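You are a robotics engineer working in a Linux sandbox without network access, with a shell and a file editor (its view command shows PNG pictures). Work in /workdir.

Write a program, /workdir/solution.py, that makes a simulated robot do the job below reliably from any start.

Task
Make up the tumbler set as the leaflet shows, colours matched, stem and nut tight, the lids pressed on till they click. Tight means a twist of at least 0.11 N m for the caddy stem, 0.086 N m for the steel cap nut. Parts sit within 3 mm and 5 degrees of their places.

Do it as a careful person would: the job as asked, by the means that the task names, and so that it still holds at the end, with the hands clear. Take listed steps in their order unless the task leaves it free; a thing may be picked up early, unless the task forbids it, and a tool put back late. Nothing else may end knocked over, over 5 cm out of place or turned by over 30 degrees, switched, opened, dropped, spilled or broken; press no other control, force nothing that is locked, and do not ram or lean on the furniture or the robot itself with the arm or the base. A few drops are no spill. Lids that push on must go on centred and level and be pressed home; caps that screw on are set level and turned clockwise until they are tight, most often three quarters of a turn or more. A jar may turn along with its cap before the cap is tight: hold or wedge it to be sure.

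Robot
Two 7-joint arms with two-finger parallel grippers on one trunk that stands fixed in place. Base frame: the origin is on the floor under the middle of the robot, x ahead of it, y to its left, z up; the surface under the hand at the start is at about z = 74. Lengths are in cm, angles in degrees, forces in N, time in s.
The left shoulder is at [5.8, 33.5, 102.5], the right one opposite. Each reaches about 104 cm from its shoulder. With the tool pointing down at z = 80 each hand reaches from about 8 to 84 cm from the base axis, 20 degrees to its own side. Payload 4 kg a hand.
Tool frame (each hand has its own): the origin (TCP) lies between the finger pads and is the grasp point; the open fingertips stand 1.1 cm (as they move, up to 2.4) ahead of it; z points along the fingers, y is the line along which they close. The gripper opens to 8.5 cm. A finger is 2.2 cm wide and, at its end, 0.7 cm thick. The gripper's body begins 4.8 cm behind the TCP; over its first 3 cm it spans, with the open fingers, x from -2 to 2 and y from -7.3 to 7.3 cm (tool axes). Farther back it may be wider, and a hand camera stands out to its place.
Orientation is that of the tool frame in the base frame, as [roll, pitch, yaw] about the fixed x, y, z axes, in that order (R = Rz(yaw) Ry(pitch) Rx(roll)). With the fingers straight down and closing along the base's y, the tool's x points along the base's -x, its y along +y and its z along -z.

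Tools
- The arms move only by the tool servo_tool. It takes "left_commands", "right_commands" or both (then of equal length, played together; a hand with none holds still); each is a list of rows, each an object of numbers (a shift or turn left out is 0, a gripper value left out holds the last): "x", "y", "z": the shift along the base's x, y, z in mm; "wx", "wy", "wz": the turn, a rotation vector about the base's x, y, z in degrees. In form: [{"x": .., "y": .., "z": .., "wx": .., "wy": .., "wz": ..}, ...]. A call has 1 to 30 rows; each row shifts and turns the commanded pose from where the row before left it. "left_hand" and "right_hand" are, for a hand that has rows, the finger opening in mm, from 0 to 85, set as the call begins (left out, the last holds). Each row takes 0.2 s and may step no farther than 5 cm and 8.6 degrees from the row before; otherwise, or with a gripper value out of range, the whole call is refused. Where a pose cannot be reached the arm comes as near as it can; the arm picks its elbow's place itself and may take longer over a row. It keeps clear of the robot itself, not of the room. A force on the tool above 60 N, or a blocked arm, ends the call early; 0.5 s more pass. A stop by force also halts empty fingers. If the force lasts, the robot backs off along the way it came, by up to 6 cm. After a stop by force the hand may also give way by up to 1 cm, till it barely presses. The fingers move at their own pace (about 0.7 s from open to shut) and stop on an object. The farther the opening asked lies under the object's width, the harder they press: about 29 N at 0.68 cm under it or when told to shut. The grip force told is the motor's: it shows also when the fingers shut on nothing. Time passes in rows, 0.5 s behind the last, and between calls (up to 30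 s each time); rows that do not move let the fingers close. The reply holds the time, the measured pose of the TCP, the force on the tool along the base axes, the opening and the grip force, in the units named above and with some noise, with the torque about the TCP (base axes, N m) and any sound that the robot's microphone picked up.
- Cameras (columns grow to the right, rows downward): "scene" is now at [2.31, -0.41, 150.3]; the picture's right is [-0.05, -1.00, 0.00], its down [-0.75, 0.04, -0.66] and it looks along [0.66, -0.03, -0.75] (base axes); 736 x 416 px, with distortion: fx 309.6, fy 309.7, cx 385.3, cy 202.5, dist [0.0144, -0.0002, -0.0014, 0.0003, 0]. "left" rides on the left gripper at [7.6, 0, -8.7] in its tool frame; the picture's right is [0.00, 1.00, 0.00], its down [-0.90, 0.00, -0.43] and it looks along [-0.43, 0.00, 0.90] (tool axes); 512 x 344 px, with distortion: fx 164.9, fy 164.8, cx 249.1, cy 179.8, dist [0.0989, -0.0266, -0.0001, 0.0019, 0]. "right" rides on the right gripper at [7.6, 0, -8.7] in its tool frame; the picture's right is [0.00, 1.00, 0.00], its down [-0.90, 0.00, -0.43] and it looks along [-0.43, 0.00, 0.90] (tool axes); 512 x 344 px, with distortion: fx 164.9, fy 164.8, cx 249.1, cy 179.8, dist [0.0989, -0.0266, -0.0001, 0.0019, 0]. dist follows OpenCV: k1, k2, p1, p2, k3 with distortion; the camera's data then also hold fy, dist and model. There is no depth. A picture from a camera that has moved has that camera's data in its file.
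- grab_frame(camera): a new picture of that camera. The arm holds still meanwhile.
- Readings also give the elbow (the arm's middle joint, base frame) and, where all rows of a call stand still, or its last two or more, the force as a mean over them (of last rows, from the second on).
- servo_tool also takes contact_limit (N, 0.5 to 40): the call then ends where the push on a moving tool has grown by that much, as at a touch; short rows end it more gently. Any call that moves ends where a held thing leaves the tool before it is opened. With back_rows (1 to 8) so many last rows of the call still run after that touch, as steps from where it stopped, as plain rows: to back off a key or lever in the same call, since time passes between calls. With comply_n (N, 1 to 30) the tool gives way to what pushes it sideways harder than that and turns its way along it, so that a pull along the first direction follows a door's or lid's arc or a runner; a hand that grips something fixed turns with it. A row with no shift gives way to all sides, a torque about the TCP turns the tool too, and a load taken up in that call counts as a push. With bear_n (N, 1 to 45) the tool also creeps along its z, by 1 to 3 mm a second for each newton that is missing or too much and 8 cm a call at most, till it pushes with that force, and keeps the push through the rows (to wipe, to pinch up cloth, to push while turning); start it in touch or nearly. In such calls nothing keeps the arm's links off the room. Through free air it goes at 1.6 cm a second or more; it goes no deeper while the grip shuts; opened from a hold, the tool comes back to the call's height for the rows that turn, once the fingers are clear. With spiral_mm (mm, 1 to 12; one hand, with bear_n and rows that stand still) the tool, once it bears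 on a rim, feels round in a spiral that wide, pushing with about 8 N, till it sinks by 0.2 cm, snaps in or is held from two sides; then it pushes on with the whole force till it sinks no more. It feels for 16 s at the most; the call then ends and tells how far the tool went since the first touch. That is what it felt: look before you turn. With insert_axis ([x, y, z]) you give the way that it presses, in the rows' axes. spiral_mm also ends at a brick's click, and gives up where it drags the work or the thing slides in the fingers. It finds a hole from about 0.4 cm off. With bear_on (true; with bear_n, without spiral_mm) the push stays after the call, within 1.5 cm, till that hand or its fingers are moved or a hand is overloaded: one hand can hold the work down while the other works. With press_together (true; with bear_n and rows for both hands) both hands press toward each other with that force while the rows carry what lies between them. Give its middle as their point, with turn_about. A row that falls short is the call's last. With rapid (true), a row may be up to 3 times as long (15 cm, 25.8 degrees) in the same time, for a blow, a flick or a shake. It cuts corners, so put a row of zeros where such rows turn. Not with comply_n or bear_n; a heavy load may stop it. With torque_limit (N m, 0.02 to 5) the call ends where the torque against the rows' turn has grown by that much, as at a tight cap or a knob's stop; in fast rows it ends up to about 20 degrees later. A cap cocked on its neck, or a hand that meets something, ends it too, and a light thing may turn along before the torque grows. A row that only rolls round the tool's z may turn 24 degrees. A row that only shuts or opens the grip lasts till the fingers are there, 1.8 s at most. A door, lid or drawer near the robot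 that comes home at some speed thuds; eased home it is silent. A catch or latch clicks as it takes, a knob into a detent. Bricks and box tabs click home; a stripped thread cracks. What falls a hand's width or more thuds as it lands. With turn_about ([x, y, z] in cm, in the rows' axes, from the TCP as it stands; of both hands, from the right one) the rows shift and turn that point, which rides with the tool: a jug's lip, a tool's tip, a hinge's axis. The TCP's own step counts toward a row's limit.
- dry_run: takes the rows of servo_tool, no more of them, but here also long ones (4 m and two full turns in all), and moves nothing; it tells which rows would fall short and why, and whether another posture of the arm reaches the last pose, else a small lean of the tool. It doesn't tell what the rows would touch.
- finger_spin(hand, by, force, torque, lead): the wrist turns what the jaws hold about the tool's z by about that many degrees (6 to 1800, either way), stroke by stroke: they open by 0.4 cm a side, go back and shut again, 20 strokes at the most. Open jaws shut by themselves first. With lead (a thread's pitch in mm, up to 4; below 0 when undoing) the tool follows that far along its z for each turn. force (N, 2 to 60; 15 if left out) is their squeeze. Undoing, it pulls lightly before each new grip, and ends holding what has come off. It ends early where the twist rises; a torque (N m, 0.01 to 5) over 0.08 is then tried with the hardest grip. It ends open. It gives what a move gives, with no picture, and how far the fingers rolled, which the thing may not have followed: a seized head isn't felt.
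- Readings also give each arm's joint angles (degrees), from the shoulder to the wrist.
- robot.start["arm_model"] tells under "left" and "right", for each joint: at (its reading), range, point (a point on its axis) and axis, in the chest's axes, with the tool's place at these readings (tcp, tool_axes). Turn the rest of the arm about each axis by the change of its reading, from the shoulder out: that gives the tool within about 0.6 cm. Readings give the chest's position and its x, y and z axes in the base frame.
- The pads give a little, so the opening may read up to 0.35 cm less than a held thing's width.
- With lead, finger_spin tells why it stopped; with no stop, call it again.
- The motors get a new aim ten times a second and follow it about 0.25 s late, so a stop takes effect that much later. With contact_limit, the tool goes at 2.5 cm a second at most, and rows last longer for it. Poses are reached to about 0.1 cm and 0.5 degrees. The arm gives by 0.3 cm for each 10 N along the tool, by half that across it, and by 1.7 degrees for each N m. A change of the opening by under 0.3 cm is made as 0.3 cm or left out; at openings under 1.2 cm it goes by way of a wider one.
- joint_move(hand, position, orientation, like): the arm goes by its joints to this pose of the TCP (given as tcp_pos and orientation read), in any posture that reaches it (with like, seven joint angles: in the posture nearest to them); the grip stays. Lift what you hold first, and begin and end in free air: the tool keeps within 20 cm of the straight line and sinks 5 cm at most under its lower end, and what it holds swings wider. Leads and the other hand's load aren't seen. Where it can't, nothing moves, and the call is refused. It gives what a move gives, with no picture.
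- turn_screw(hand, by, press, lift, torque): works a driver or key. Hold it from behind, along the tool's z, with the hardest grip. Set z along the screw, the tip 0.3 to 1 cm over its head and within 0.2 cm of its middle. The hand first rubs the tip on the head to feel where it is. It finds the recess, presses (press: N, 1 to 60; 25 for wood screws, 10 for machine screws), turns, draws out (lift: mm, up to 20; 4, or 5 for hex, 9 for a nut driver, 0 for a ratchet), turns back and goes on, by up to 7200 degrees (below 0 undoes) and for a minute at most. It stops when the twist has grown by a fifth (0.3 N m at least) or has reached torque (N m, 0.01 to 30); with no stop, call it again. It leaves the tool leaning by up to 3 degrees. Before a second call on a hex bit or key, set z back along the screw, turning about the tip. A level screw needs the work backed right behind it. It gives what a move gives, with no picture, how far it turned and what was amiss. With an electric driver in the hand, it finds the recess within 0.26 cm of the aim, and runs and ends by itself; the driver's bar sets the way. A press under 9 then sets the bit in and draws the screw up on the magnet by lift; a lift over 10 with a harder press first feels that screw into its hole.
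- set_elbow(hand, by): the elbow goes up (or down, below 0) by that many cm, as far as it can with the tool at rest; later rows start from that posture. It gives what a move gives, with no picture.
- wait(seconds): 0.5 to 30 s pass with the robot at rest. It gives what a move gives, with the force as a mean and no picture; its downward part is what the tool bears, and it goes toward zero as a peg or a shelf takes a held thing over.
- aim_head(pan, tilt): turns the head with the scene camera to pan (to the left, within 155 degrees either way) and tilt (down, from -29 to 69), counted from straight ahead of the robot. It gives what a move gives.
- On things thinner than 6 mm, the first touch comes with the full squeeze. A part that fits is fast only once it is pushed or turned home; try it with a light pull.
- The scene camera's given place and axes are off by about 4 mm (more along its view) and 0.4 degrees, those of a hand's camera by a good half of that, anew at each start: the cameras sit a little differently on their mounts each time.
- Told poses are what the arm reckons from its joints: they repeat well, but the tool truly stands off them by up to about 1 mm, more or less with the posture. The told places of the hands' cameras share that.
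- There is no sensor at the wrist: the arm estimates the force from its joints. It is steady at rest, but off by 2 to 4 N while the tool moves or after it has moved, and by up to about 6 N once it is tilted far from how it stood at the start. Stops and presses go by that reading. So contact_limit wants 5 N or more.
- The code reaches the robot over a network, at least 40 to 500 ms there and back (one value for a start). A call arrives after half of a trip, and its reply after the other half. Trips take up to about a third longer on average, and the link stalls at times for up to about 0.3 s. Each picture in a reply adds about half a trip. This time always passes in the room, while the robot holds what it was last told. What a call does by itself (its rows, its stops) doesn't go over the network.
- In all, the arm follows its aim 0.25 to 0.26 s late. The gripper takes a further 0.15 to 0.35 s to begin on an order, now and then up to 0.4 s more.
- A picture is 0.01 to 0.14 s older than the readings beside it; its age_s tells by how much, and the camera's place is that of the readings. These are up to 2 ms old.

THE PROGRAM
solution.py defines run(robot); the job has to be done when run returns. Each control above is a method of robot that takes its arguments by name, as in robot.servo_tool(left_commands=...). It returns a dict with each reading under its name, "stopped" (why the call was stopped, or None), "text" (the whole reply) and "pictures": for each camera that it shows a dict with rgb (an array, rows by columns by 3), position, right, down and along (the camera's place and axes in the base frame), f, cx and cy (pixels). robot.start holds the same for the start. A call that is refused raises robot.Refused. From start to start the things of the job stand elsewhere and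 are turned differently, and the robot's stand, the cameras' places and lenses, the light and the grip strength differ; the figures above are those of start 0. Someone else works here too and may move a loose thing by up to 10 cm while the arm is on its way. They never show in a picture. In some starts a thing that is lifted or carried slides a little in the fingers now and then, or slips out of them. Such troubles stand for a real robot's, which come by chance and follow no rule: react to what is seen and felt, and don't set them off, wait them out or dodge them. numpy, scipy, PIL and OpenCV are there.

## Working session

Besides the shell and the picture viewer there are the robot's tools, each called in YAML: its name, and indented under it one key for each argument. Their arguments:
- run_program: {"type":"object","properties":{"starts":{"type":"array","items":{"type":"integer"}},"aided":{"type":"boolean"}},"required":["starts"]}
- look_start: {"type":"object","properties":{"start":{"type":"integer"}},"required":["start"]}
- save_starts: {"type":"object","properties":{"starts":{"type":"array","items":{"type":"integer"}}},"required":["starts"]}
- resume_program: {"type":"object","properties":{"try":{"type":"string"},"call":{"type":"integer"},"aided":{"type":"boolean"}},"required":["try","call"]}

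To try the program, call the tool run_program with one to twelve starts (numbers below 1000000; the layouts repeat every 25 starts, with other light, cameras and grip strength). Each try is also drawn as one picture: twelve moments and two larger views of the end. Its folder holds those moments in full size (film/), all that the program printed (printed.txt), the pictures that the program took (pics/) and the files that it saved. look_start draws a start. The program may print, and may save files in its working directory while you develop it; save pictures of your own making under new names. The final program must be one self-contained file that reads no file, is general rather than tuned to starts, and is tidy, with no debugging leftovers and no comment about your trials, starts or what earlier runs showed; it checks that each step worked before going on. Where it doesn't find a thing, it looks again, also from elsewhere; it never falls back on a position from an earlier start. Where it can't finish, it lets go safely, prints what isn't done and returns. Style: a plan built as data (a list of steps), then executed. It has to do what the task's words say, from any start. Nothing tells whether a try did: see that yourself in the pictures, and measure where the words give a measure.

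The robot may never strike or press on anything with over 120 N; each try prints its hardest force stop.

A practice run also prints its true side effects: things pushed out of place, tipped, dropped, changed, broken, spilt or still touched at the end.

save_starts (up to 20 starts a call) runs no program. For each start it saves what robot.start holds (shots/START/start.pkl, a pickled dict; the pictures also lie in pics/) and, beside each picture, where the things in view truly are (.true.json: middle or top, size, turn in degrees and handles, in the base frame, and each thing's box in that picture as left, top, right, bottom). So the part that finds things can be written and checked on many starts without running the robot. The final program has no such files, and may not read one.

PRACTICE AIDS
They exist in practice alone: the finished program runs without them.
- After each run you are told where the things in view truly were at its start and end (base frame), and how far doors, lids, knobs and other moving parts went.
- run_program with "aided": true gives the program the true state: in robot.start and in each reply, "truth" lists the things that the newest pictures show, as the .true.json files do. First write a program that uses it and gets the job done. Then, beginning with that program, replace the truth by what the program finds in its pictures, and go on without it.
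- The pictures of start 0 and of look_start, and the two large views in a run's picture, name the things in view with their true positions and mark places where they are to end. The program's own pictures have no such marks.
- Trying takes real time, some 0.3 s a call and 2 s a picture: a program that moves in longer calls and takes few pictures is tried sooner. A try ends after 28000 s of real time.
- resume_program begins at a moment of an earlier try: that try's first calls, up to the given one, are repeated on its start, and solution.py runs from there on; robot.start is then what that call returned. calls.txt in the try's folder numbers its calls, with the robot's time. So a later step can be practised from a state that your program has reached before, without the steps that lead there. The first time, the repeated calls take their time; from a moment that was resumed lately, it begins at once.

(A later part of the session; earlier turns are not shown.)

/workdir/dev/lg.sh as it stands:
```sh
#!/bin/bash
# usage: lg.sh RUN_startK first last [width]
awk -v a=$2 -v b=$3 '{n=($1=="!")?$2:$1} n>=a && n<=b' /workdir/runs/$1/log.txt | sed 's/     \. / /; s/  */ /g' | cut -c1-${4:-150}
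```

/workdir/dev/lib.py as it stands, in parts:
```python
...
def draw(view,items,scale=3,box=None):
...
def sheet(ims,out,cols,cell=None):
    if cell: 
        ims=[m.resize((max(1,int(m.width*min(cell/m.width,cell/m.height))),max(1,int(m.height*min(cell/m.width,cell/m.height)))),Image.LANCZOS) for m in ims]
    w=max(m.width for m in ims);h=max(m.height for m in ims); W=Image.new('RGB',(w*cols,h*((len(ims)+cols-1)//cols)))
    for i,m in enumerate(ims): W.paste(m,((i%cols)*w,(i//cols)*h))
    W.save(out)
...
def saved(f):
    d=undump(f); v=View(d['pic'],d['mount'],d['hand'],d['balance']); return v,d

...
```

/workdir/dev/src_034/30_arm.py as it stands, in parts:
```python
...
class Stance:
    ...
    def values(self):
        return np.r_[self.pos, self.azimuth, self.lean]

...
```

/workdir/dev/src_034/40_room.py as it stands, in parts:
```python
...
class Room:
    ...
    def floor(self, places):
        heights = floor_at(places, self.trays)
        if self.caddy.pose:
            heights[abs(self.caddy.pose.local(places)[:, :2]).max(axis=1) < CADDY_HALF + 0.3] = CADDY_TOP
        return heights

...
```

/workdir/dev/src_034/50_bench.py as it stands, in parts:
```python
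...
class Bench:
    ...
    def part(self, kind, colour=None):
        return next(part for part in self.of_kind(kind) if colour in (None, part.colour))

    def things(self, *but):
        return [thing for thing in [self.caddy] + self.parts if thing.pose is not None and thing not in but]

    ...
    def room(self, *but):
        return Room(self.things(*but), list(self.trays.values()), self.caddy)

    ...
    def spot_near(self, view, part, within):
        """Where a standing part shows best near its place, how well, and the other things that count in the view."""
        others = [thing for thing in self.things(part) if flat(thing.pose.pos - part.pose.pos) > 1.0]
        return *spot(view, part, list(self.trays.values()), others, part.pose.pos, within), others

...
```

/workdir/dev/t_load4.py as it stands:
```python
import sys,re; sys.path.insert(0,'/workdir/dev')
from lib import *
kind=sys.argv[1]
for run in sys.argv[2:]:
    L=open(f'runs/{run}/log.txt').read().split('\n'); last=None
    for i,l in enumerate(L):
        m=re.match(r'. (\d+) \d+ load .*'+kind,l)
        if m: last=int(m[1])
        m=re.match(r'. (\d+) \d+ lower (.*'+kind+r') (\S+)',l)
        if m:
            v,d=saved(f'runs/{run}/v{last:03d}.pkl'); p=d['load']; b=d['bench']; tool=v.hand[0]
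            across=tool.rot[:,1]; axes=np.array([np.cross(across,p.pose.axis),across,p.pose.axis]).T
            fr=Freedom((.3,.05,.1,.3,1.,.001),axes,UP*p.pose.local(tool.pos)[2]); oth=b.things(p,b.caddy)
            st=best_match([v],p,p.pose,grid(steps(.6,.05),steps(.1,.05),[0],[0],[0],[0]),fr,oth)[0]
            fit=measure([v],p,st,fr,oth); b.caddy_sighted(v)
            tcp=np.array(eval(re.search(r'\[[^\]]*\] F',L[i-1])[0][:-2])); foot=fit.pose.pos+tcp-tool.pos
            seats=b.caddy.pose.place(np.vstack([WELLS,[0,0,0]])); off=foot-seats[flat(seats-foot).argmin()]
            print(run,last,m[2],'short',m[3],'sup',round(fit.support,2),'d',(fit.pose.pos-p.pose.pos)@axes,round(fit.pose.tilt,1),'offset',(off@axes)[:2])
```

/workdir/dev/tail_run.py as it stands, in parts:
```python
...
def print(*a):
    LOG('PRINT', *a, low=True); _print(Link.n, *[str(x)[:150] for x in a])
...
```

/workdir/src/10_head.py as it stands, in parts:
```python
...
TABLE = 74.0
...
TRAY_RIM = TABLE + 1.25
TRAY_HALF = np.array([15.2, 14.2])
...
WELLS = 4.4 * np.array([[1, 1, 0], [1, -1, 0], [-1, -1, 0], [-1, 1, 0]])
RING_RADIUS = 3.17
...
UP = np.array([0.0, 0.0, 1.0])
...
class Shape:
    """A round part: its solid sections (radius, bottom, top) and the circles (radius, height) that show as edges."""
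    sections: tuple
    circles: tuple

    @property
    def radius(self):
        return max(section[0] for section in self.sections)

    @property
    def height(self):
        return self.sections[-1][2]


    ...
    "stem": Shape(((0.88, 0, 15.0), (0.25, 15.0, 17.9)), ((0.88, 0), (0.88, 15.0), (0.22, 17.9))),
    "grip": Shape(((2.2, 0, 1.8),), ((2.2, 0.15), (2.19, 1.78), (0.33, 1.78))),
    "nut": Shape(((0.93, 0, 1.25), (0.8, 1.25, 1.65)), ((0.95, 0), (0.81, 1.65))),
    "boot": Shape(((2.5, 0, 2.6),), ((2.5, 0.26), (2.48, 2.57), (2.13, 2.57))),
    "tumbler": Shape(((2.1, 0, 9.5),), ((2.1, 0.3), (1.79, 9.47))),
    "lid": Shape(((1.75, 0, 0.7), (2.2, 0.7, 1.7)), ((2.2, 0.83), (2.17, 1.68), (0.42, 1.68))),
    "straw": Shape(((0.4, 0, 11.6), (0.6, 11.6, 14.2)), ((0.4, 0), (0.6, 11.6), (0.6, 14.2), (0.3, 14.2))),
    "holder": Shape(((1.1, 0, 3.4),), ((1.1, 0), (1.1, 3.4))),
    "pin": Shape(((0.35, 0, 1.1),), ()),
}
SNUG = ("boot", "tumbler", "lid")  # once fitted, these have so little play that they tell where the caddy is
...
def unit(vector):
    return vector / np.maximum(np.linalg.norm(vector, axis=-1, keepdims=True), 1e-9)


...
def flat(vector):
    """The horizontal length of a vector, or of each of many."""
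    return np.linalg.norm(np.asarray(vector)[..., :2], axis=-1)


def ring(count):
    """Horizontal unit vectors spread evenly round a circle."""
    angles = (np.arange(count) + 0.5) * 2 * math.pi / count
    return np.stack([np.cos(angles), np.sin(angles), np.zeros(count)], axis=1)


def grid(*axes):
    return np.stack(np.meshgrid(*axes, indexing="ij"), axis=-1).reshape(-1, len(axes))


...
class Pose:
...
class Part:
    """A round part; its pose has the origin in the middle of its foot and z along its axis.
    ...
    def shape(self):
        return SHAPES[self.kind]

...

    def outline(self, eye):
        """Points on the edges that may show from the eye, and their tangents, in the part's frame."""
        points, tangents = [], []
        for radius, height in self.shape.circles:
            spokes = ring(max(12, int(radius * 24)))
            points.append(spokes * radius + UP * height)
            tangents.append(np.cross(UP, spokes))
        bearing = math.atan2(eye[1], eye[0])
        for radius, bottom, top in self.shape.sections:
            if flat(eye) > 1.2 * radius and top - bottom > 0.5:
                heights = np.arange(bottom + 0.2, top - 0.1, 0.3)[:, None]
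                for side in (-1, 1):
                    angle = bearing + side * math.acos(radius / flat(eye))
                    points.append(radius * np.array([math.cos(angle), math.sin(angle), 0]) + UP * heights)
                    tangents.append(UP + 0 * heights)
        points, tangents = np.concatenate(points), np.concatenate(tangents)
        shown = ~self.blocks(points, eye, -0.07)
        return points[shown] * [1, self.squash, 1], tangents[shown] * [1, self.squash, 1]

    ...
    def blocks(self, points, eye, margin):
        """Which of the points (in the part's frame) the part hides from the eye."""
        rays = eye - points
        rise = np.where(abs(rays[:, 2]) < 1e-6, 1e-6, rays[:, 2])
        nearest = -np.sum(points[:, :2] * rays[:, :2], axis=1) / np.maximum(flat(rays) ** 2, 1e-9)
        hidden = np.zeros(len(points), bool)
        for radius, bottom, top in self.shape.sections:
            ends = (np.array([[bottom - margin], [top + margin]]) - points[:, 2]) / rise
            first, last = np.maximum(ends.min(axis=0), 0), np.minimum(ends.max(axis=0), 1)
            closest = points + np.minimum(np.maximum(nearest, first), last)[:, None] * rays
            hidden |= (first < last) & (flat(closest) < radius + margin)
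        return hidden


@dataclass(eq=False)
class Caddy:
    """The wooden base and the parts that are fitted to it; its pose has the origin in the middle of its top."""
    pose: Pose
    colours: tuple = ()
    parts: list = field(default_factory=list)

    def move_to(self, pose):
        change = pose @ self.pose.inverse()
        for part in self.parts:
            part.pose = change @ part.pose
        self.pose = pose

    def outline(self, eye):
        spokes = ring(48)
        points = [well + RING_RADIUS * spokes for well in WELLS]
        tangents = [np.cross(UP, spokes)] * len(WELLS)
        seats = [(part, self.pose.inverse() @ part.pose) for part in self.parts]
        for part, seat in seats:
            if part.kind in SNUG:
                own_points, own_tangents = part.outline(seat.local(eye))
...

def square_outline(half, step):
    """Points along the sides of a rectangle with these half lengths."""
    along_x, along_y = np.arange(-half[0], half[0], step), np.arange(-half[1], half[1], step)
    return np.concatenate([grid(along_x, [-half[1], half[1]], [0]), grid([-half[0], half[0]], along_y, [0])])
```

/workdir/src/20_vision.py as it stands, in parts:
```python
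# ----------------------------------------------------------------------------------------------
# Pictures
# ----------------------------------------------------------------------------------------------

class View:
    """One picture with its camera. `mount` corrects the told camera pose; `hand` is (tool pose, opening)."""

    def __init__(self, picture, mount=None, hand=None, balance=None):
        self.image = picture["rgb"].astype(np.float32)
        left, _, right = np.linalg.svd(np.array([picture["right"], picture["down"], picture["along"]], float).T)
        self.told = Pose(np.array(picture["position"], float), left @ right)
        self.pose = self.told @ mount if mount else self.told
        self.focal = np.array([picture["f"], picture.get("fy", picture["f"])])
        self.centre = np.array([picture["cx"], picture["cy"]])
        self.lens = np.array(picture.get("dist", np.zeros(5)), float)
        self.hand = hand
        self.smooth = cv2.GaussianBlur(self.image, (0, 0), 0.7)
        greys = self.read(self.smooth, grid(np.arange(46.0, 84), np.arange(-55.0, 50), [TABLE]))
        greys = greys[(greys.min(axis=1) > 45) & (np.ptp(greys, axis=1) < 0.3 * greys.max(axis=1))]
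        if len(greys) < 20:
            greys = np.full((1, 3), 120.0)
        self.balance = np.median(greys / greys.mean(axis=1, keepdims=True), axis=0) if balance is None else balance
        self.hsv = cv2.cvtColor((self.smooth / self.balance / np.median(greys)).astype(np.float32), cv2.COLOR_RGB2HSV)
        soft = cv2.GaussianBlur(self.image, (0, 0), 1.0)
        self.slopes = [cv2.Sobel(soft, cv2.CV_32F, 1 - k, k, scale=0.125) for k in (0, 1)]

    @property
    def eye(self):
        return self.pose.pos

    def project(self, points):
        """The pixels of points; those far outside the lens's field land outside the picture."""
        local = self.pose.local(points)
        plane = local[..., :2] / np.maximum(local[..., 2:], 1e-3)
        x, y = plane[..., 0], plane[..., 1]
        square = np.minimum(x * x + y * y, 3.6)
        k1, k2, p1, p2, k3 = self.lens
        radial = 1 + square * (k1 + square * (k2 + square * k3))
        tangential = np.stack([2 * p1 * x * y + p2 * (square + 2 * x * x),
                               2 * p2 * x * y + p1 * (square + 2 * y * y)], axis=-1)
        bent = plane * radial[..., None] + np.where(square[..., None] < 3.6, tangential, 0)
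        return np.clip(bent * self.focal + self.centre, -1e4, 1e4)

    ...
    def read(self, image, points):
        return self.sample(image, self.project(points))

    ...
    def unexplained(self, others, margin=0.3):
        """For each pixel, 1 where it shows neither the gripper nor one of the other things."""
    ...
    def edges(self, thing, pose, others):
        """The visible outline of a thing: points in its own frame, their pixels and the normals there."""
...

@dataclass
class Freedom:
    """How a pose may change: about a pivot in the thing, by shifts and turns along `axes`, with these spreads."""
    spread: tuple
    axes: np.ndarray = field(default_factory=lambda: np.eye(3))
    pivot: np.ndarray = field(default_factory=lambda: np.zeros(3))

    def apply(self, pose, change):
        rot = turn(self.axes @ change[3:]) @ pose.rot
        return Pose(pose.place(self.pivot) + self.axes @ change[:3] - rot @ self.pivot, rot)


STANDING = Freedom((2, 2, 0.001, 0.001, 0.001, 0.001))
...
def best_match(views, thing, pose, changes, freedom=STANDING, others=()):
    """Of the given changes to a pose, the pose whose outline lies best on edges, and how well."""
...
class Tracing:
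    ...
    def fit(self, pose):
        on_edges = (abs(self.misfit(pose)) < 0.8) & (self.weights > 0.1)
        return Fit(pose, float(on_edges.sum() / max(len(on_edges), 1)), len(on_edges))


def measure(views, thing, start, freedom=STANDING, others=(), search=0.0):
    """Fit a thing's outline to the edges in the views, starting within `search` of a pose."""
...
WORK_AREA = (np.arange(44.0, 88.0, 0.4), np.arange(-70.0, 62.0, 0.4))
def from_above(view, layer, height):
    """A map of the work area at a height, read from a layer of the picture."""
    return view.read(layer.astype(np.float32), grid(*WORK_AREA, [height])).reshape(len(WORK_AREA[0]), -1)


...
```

View /tmp/a.png

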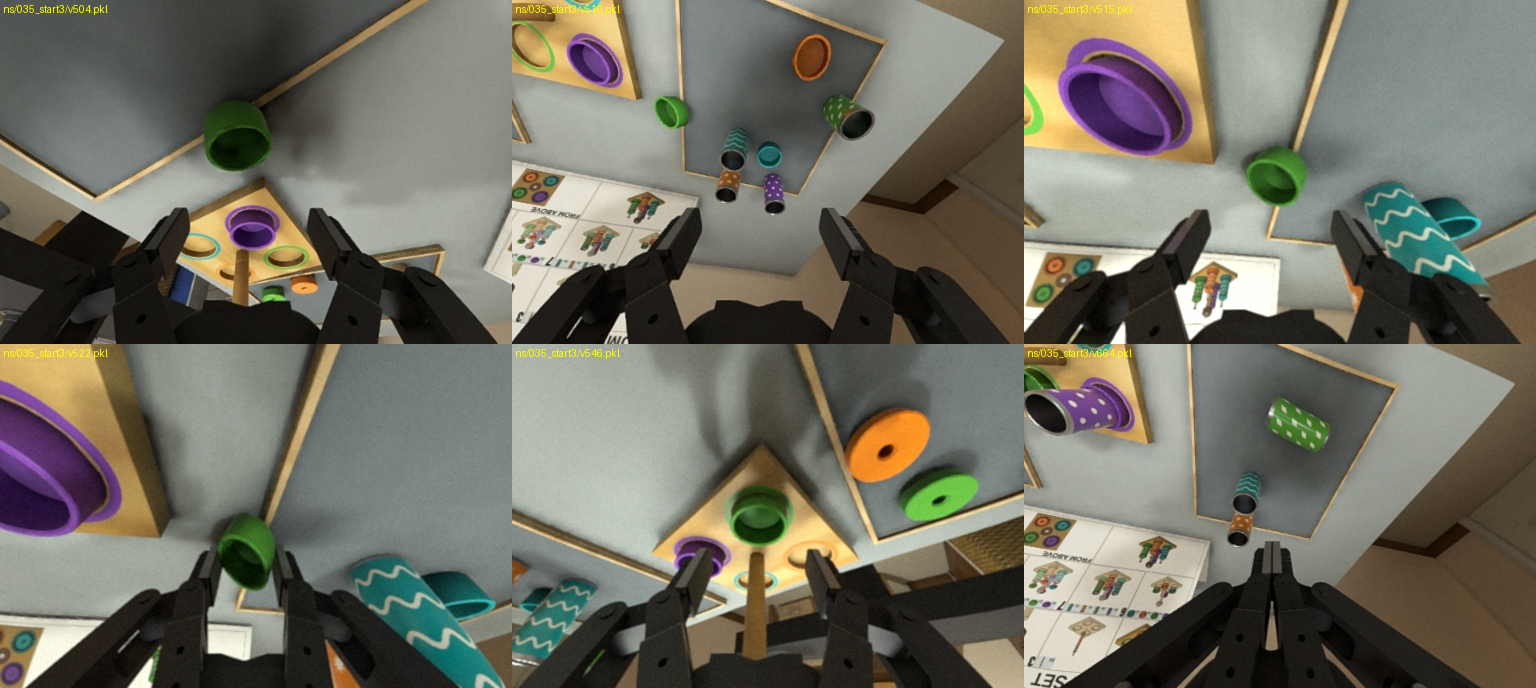

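```bash
cd /workdir && export OMP_NUM_THREADS=1 && python dev/t_load4.py 'purple boot' 035_start{0,3,5,6,8} | cut -c10-; python dev/t_load4.py 'tumbler' 035_start{3,8} | cut -c10-;  python dev/t_load4.py 'purple lid' 035_start0 034_start1| cut -c10-; dev/lg.sh 035_start6 48 63 | grep route | head -1
```

```text
0 486 purple boot short 0.55 sup 0.57 d [0.05 0.12 0.01] 0.5 offset [0.12 0.17]
0 491 purple boot short 0.69 sup 0.55 d [ 0.06  0.1  -0.03] 0.9 offset [0.06 0.04]
0 497 purple boot short 0.04 sup 0.51 d [ 0.07  0.09 -0.02] 1.1 offset [0.19 0.04]
3 461 purple boot short 0.8 sup 0.66 d [ 0.03  0.01 -0.06] 0.2 offset [ 0.05 -0.04]
3 467 purple boot short 0.69 sup 0.66 d [ 0.03  0.01 -0.03] 0.5 offset [0.17 0.04]
3 472 purple boot short -0.03 sup 0.62 d [ 0.01  0.01 -0.01] 0.7 offset [ 0.25 -0.  ]
5 468 purple boot short 0.05 sup 0.79 d [-0.01  0.    0.02] 0.2 offset [-0.03  0.02]
6 512 purple boot short 0.01 sup 0.68 d [ 0.07  0.02 -0.03] 0.3 offset [0.06 0.04]
8 468 purple boot short 0.6 sup 0.7 d [ 0.01  0.08 -0.  ] 0.3 offset [-0.04  0.09]
8 472 purple boot short 0.56 sup 0.7 d [-0.02  0.05  0.03] 0.2 offset [0.07 0.06]
8 477 purple boot short -0.04 sup 0.68 d [0.   0.01 0.  ] 0.5 offset [ 0.09 -0.02]
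3 626 purple tumbler short 1.16 sup 0.88 d [-0.13 -0.    0.  ] 1.0 offset [-0.09  0.07]
3 633 purple tumbler short 1.43 sup 0.86 d [-0.1   0.    0.01] 1.0 offset [-0.12  0.12]
3 639 purple tumbler short -0.04 sup 0.9 d [ 0.    0.   -0.01] 0.4 offset [0.14 0.11]
8 590 purple tumbler short 0.01 sup 0.89 d [0.06 0.06 0.01] 1.0 offset [ 0.02 -0.05]
8 635 green tumbler short 1.63 sup 0.92 d [-0.18 -0.01  0.05] 0.7 offset [-0.18 -0.14]
8 640 green tumbler short 1.67 sup 0.93 d [-0.06 -0.01  0.03] 0.2 offset [-0.22 -0.08]
8 645 green tumbler short 0.06 sup 0.94 d [ 0.05 -0.    0.01] 0.5 offset [ 0.02 -0.07]
8 668 orange tumbler short -0.04 sup 0.88 d [-0.11  0.01  0.04] 0.5 offset [-0.12  0.  ]
8 689 teal tumbler short -0.01 sup 0.86 d [-0.14 -0.01  0.02] 0.5 offset [-0.17 -0.07]
0 698 purple lid short 0.41 sup 0.97 d [ 0.02  0.01 -0.02] 0.3 offset [-0.24  0.02]
0 704 purple lid short 0.42 sup 0.75 d [ 0.08  0.01 -0.09] 0.9 offset [-0.2   0.06]
0 710 purple lid short -0.04 sup 0.75 d [ 0.03 -0.02 -0.06] 0.8 offset [0.06 0.03]
1 685 purple lid short 0.65 sup 0.75 d [-0.12 -0.04  0.  ] 0.7 offset [-0.21  0.03]
1 690 purple lid short 0.05 sup 0.7 d [-0.16 -0.03  0.01] 0.8 offset [-0.06 -0.03]
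 50 86 route right [[42, -52, 104, 135, 0], [59, -10, 93, 174, 2], [64, -4, 88, 180, 5]]
```

```bash
cd /workdir && export OMP_NUM_THREADS=1 && cat > dev/t_sight.py <<'E'
import sys,re; sys.path.insert(0,'/workdir/dev')
from lib import *
res={}
for run in sys.argv[1:]:
    for m in re.finditer(r'(\d+) \d+ sight (.*) \[',open(f'runs/{run}/log.txt').read()):
        if m[2]=='straw': continue
        v,d=saved(f'runs/{run}/v{int(m[1]):03d}.pkl'); b=d['bench']; p=[q for q in b.parts if q.name==m[2]][0]
        pose,score,oth=b.spot_near(v,p,1.2); fit=measure([v],p,pose,others=oth,search=.6)
        fr=measure([v],p,fit.pose,Freedom((.5,.5,.3,6,6,.001),pivot=UP*p.shape.height/2),oth)
        res.setdefault(p.kind,[]).append((score,fit.support,fr.support,fr.pose.tilt,fr.pose.pos[2]-fit.pose.pos[2]))
        if fr.pose.tilt>3 or fit.support<.55: print(run,m[1],m[2],np.array(res[p.kind][-1]))
for k,r in res.items(): print(k,len(r),'min',np.min(r,0),'med',np.median(r,0),'max',np.max(r,0))
E
python dev/t_sight.py 034_start{1,2} 035_start{0,3,5,6,8}
```

```text
Traceback (most recent call last):
  File "/workdir/dev/t_sight.py", line 8, in <module>
    pose,score,oth=b.spot_near(v,p,1.2); fit=measure([v],p,pose,others=oth,search=.6)
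                                             ~~~~~~~^^^^^^^^^^^^^^^^^^^^^^^^^^^^^^^^^
  File "<string>", line 487, in measure
  File "<string>", line 443, in best_match
  File "<string>", line 378, in edges
AttributeError: 'NoneType' object has no attribute 'local'
```

```bash
cd /workdir && export OMP_NUM_THREADS=1 && sed -i 's/pose,score,oth=b.spot_near(v,p,1.2); fit/pose,score,oth=b.spot_near(v,p,1.2)\n        if pose is None: print("hidden",run,m[1],m[2]); pose=p.pose\n        fit/' dev/t_sight.py && python dev/t_sight.py 034_start{1,2} 035_start{0,3,5,6,8}
```

```text
hidden 035_start0 235 nut
035_start3 515 green boot [ 0.89  0.3   0.37  4.47 -0.06]
035_start8 242 nut [1.5  0.5  0.53 0.77 0.  ]
hidden 035_start8 579 purple tumbler
stem 7 min [0.93 0.83 0.83 0.04 0.02] med [0.94 0.91 0.9  0.21 0.08] max [0.97 0.93 0.92 0.82 0.12]
grip 7 min [ 0.97  0.84  0.86  0.81 -0.11] med [ 1.    0.95  0.96  1.18 -0.05] max [ 1.    0.97  0.98  2.05 -0.  ]
nut 8 min [ nan 0.5  0.53 0.36 0.  ] med [ nan 0.76 0.77 0.97 0.06] max [ nan 0.88 0.9  2.31 0.08]
boot 31 min [ 0.88  0.3   0.37  0.13 -0.11] med [ 0.99  0.85  0.85  0.62 -0.05] max [1.   0.97 0.96 4.47 0.05]
tumbler 31 min [  nan  0.62  0.72  0.05 -0.15] med [  nan  0.82  0.85  0.43 -0.04] max [ nan 0.94 0.95 2.85 0.12]
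lid 26 min [ 0.76  0.62  0.63  0.05 -0.31] med [ 1.    0.91  0.93  1.15 -0.13] max [1.   0.98 0.98 1.9  0.03]
```

```bash
cd /workdir && export OMP_NUM_THREADS=1 && cp -r src dev/src_035 && python - <<'E'
p='src/10_head.py'; s=open(p).read()
s=s.replace('''    """A round part: its solid sections (radius, bottom, top) and the circles (radius, height) that show as edges."""
    sections: tuple
    circles: tuple
''','''    """A round part: its sections (radius, bottom, top) and the circles (radius, height) that show as edges.

    `bore` is the inner radius of a cup that is shallow enough for its floor to show.
    """
    sections: tuple
    circles: tuple = ()
    bore: float = 0.0
''')
s=s.replace('''    "grip": Shape(((2.2, 0, 1.8),), ((2.2, 0.15), (2.19, 1.78), (0.33, 1.78))),''','''    "grip": Shape(((2.2, 0, 1.8),), ((0.33, 0), (2.2, 0.06), (2.19, 1.78), (0.33, 1.78))),''')
s=s.replace('((2.5, 0.26), (2.48, 2.57), (2.13, 2.57))),','((2.5, 0.26), (2.48, 2.57), (2.13, 2.57), (2.12, 0.4)), bore=2.13),')
s=s.replace('''((2.2, 0.83), (2.17, 1.68), (0.42, 1.68))),''','''
                 ((0.42, 0), (1.72, 0.03), (2.2, 0.83), (2.17, 1.68), (0.42, 1.68))),''').replace('(2.2, 0.7, 1.7)), \n','(2.2, 0.7, 1.7)),\n')
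s=s.replace('''    "pin": Shape(((0.35, 0, 1.1),), ()),
''','''    "pin": Shape(((0.35, 0, 1.1),)),
    "ring": Shape(((RING_RADIUS, 0, 0),)),
''')
s=s.replace('''    def outline(self, eye):
        """Points on the edges''','''    @property
    def middle(self):
        return self.pose.place(UP * self.shape.height / 2)

    def lose(self):
        self.last_seen, self.pose, self.squash = self.middle, None, 1.0

    def outline(self, eye):
        """Points on the edges''')
s=s.replace('''            hidden |= (first < last) & (flat(closest) < radius + margin)
        return hidden
''','''            hidden |= (first < last) & (flat(closest) < radius + margin)
        if self.shape.bore and eye[2] > self.shape.height:
            mouth = points + rays * ((self.shape.height - points[:, 2]) / rise)[:, None]
            hidden &= (flat(points) > self.shape.bore) | (flat(mouth) > self.shape.bore - 0.1) | (points[:, 2] < 0.3)
        return hidden
''')
s=s.replace('''    parts: list = field(default_factory=list)

    def move_to''','''    parts: list = field(default_factory=list)
    colour = "wood"

    @property
    def rings(self):
        return [Part("ring", colour, Pose(self.pose.place(well))) for colour, well in zip(self.colours, WELLS)]

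    def move_to''')
s=s.replace('''def square_outline(half, step):''','''@dataclass
class Rim:
    """The rim of a tray."""
    pose: Pose
    colour = "wood"

    def hulls(self, margin):
        block = grid([-0.3 - margin, 0.3 + margin], [-0.3 - margin, 0.3 + margin], [TABLE - TRAY_RIM, 0])
        return self.pose.place(square_outline(TRAY_HALF, 0.8)[:, None] + block)


def square_outline(half, step):''')
open(p,'w').write(s)
p='src/20_vision.py'; s=open(p).read()
s+='''

# ----------------------------------------------------------------------------------------------
# Finding things that lie in any way
# ----------------------------------------------------------------------------------------------

def colour_chart(view, part, others):
    """For each pixel, how well it has the part's colour, unless one of the other things accounts for that."""
    if part.colour == "steel":
        bright = np.clip(100 * view.hsv[..., 2], 0, 255).astype(np.uint8)
        ground = cv2.medianBlur(bright, 31).astype(np.float32)
        tint = np.clip((abs(bright - ground) / (ground + 10) - 0.12) / 0.12, 0, 1) * (view.hsv[..., 1] < 0.45)
    else:
        tint = view.tint(part.colour)
        others = [other for other in others
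                  if other.colour == part.colour or {other.colour, part.colour} == {"wood", "brown"}]
    return cv2.morphologyEx(tint * view.unexplained(others), cv2.MORPH_CLOSE, np.ones((5, 5)))


def patches(view, part, others):
    """The places that have much of the part's colour to spare, those near where it was last seen first."""
    places = grid(*WORK_AREA, [TRAY_RIM + 0.5])
    chart = from_above(view, colour_chart(view, part, others), TRAY_RIM + 0.5)
    amount = cv2.GaussianBlur(chart, (0, 0), 1.0 + part.shape.radius).ravel() * (places[:, 0] < 84)
    if part.last_seen is not None:
        amount *= 1 - flat(places - part.last_seen) / 80
    while amount.max() > 0.25:
        place = places[amount.argmax()]
        amount[flat(places - place) < 3 + part.shape.height / 2] = 0
        yield place


def frames_along(axes):
    """For each unit vector, a rotation matrix that has it as its z."""
    across = unit(np.cross([0.36, 0.48, 0.8], axes))
    return np.stack([np.cross(across, axes), across, axes], axis=-1)


def poses_by_colour(views, part, others, around, floor):
    """Poses near a place that put the part's skin on its colour in all the views, the best first.

    Random poses are bred from the best ones so far; `floor` gives the height of the surface under places.
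    """
    charts = [cv2.GaussianBlur(np.maximum(colour_chart(view, part, others), 0.4 - 0.4 * view.unexplained(others)),
                               (0, 0), 1.2) for view in views]
    random, half, radius = np.random.default_rng(0), part.shape.height / 2, part.shape.radius
    skin = random.permutation(replace(part, pose=Pose(-UP * half)).skin())[:60] * [0.92, 0.92, 0.9]

    def resting(middles, axes):
        return floor(middles) + half * abs(axes[:, 2]) + radius * flat(axes)

    axes = unit(random.normal(size=(20000, 3)) * np.array([[1, 1, 1], [1, 1, 0], [0, 0, 1]])[np.arange(20000) % 3])
    middles = around + random.normal(0, 2 + half / 3, axes.shape)
    middles[:, 2] = resting(middles, axes) + np.maximum(random.normal(-0.5, 2, len(axes)), 0)
    for scatter in (0.7, 0.5, 0.35, 0.25, 0.18, 0.12, 0.08, 0.0):
        points = middles[:, None] + skin @ frames_along(axes).transpose(0, 2, 1)
        scores = np.mean([view.read(chart, points).mean(axis=1) for view, chart in zip(views, charts)], axis=0)
        scores -= 0.1 * np.maximum(resting(middles, axes) - middles[:, 2] - 1.0, 0)
        best = np.repeat(np.argsort(-scores)[:100], 30 if scatter else 1)
        middles = middles[best] + random.normal(0, scatter, (len(best), 3))
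        axes = unit(axes[best] + random.normal(0, 0.6 * scatter / max(half, radius), (len(best), 3)))
    return [Pose(middle - half * sign * axis, frames_along(sign * axis))
            for middle, axis in zip(middles[::30], axes[::30]) for sign in (1, -1)]


def measure_anyhow(views, part, poses, others):
    """The best fit of a part's outline from any of some rough poses."""
    random, pivot = np.random.default_rng(0), UP * part.shape.height / 2
    swing, fits = 25 / max(pivot[2], part.shape.radius), []
    for pose in poses:
        for scale in (1.0, 0.4):
            freedom = Freedom((0.5, 0.5, 0.5, swing, swing, 0.001), pose.rot, pivot)
            changes = random.normal(size=(1500, 6)) * freedom.spread * scale / 2
            pose = best_match(views, part, pose, changes, freedom, others)[0]
        fits.append(measure(views, part, pose, freedom, others))
    return max(fits, key=lambda fit: fit.points * (fit.support - 0.45))
'''
open(p,'w').write(s)
E
cat > dev/t_any.py <<'E'
import sys,re; sys.path.insert(0,'/workdir/dev')
from lib import *
def test(name,fs,ims,around=None):
    vs=[saved('runs/'+f+'.pkl') for f in fs]; views=[v for v,_ in vs]; b=vs[0][1]['bench']; p=[q for q in b.parts if q.name==name][0] if isinstance(name,str) else b.parts[name]
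    oth=b.things(p); alike=oth+b.caddy.rings+[Rim(t) for t in b.trays.values()]; t=time.time()
    pl=[list(patches(v,p,alike)) for v in views]; print([[q[:2] for q in x[:3]] for x in pl])
    poses=poses_by_colour(views,p,alike,around if around is not None else pl[0][0],b.room(p).floor); t1=time.time()
    fit=measure_anyhow(views,p,poses,oth); p.pose=poses[0]; m0=p.middle; p.pose=fit.pose
    print(p.name,'rough',m0,poses[0].axis,'fit',p.middle,fit.pose.axis,round(fit.pose.tilt,1),round(fit.support,2),fit.points,'t',round(t1-t,1),round(time.time()-t1,1))
    ims+=[draw(v,[(p,fit.pose,oth)],4,'auto') for v in views]
if __name__=='__main__':
    ims=[]
    test('green boot',['035_start3/v504','035_start3/v510','035_start3/v515'],ims)
    test('green tumbler',['035_start3/v664','035_start3/v668'],ims)
    sheet(ims,'/tmp/a.png',5,cell=300)
E
python dev/t_any.py
```

```text
[[array([66.8, 14. ])], [array([67.2, 13.2])], [array([67.6, 13.6]), array([71.6, 15.2])]]
green boot rough [66.59 13.49 75.93] [-0.23 -0.55 -0.8 ] fit [66.59 13.59 75.93] [-0.1  -0.51 -0.86] 148.9 0.54 240 t 0.7 1.6
[[array([56.8, 30.4])], []]
green tumbler rough [57.11 31.42 75.7 ] [-0.15 -0.99 -0.  ] fit [57.33 31.67 75.36] [-0.15 -0.99 -0.03] 91.5 0.77 132 t 0.5 0.6
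```

View /tmp/a.png

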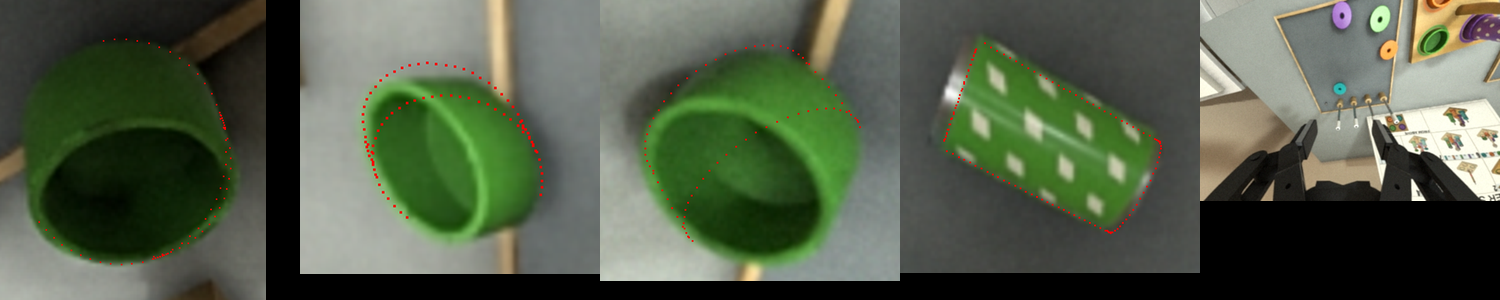

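```bash
cd /workdir && export OMP_NUM_THREADS=1 && python - <<'E'
p='src/20_vision.py'; s=open(p).read()
old=s[s.index('def poses_by_colour'):s.index('def measure_anyhow')]
new='''def poses_by_colour(views, part, others, around, floor):
    """A few unlike poses near a place that put the part on its colour in all the views, each either way up.

    Random poses are bred from the best so far of each slant; `floor` gives the height of the surface under places.
    """
    charts = [cv2.GaussianBlur(np.maximum(colour_chart(view, part, others), 0.4 - 0.4 * view.unexplained(others)),
                               (0, 0), 1.5) for view in views]
    random, half, radius = np.random.default_rng(0), part.shape.height / 2, part.shape.radius
    wide, bottom, top = max(part.shape.sections, key=lambda section: section[0] * (section[2] - section[1]))
    levels = np.linspace(-0.5, 0.5, 2 if radius > half / 3 else 6) * (top - bottom - 0.1 * half)
    skin = np.concatenate([ring(32 // len(levels)) * 0.97 * wide + UP * level for level in levels])
    slants = np.concatenate([[UP], ring(6) + UP * 1.7, ring(10) + UP * 0.6, ring(12)[:6]])

    def resting(middles, axes):
        return floor(middles) + half * abs(axes[:, 2]) + radius * flat(axes)

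    axes = unit(random.normal(size=(24000, 3)) * np.array([[1, 1, 1], [1, 1, 0], [0, 0, 1]])[np.arange(24000) % 3])
    middles = around + random.normal(0, 1.5 + half / 3, axes.shape)
    middles[:, 2] = resting(middles, axes) + np.maximum(random.normal(-0.5, 2, len(axes)), 0)
    for scatter in (0.8, 0.6, 0.45, 0.33, 0.25, 0.18, 0.13, 0.1, 0.07, 0.0):
        points = middles[:, None] + skin @ frames_along(axes).transpose(0, 2, 1)
        scores = np.mean([view.read(chart, points).mean(axis=1) for view, chart in zip(views, charts)], axis=0)
        order = np.argsort(0.1 * np.maximum(resting(middles, axes) - middles[:, 2] - 1.0, 0) - scores)
        firsts = np.sort(np.unique(abs(axes[order] @ unit(slants).T).argmax(axis=1), return_index=True)[1])
        best = np.repeat(order[np.r_[firsts, :10]], 120) if scatter else order[firsts[:4]]
        middles = middles[best] + random.normal(0, scatter, (len(best), 3))
        axes = unit(axes[best] + random.normal(0, 0.8 * scatter / max(half, radius), (len(best), 3)))
    return [Pose(middle - (top + bottom) / 2 * axis, frames_along(axis))
            for middle, along in zip(middles, axes) for axis in (along, -along)]


'''
s=s.replace(old,new); open(p,'w').write(s)
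E
python dev/t_any.py
```

```text
[[array([66.8, 14. ])], [array([67.2, 13.2])], [array([67.6, 13.6]), array([71.6, 15.2])]]
green boot rough [66.69 13.51 75.67] [-0.92 -0.37 -0.16] fit [66.54 13.48 75.4 ] [-0.77 -0.4  -0.5 ] 119.9 0.39 316 t 0.6 1.6
[[array([56.8, 30.4])], []]
green tumbler rough [56.81 31.97 78.79] [ 0.17  0.41 -0.9 ] fit [56.93 31.34 78.04] [-0.05 -0.05  1.  ] 3.9 0.58 123 t 0.5 0.6
```

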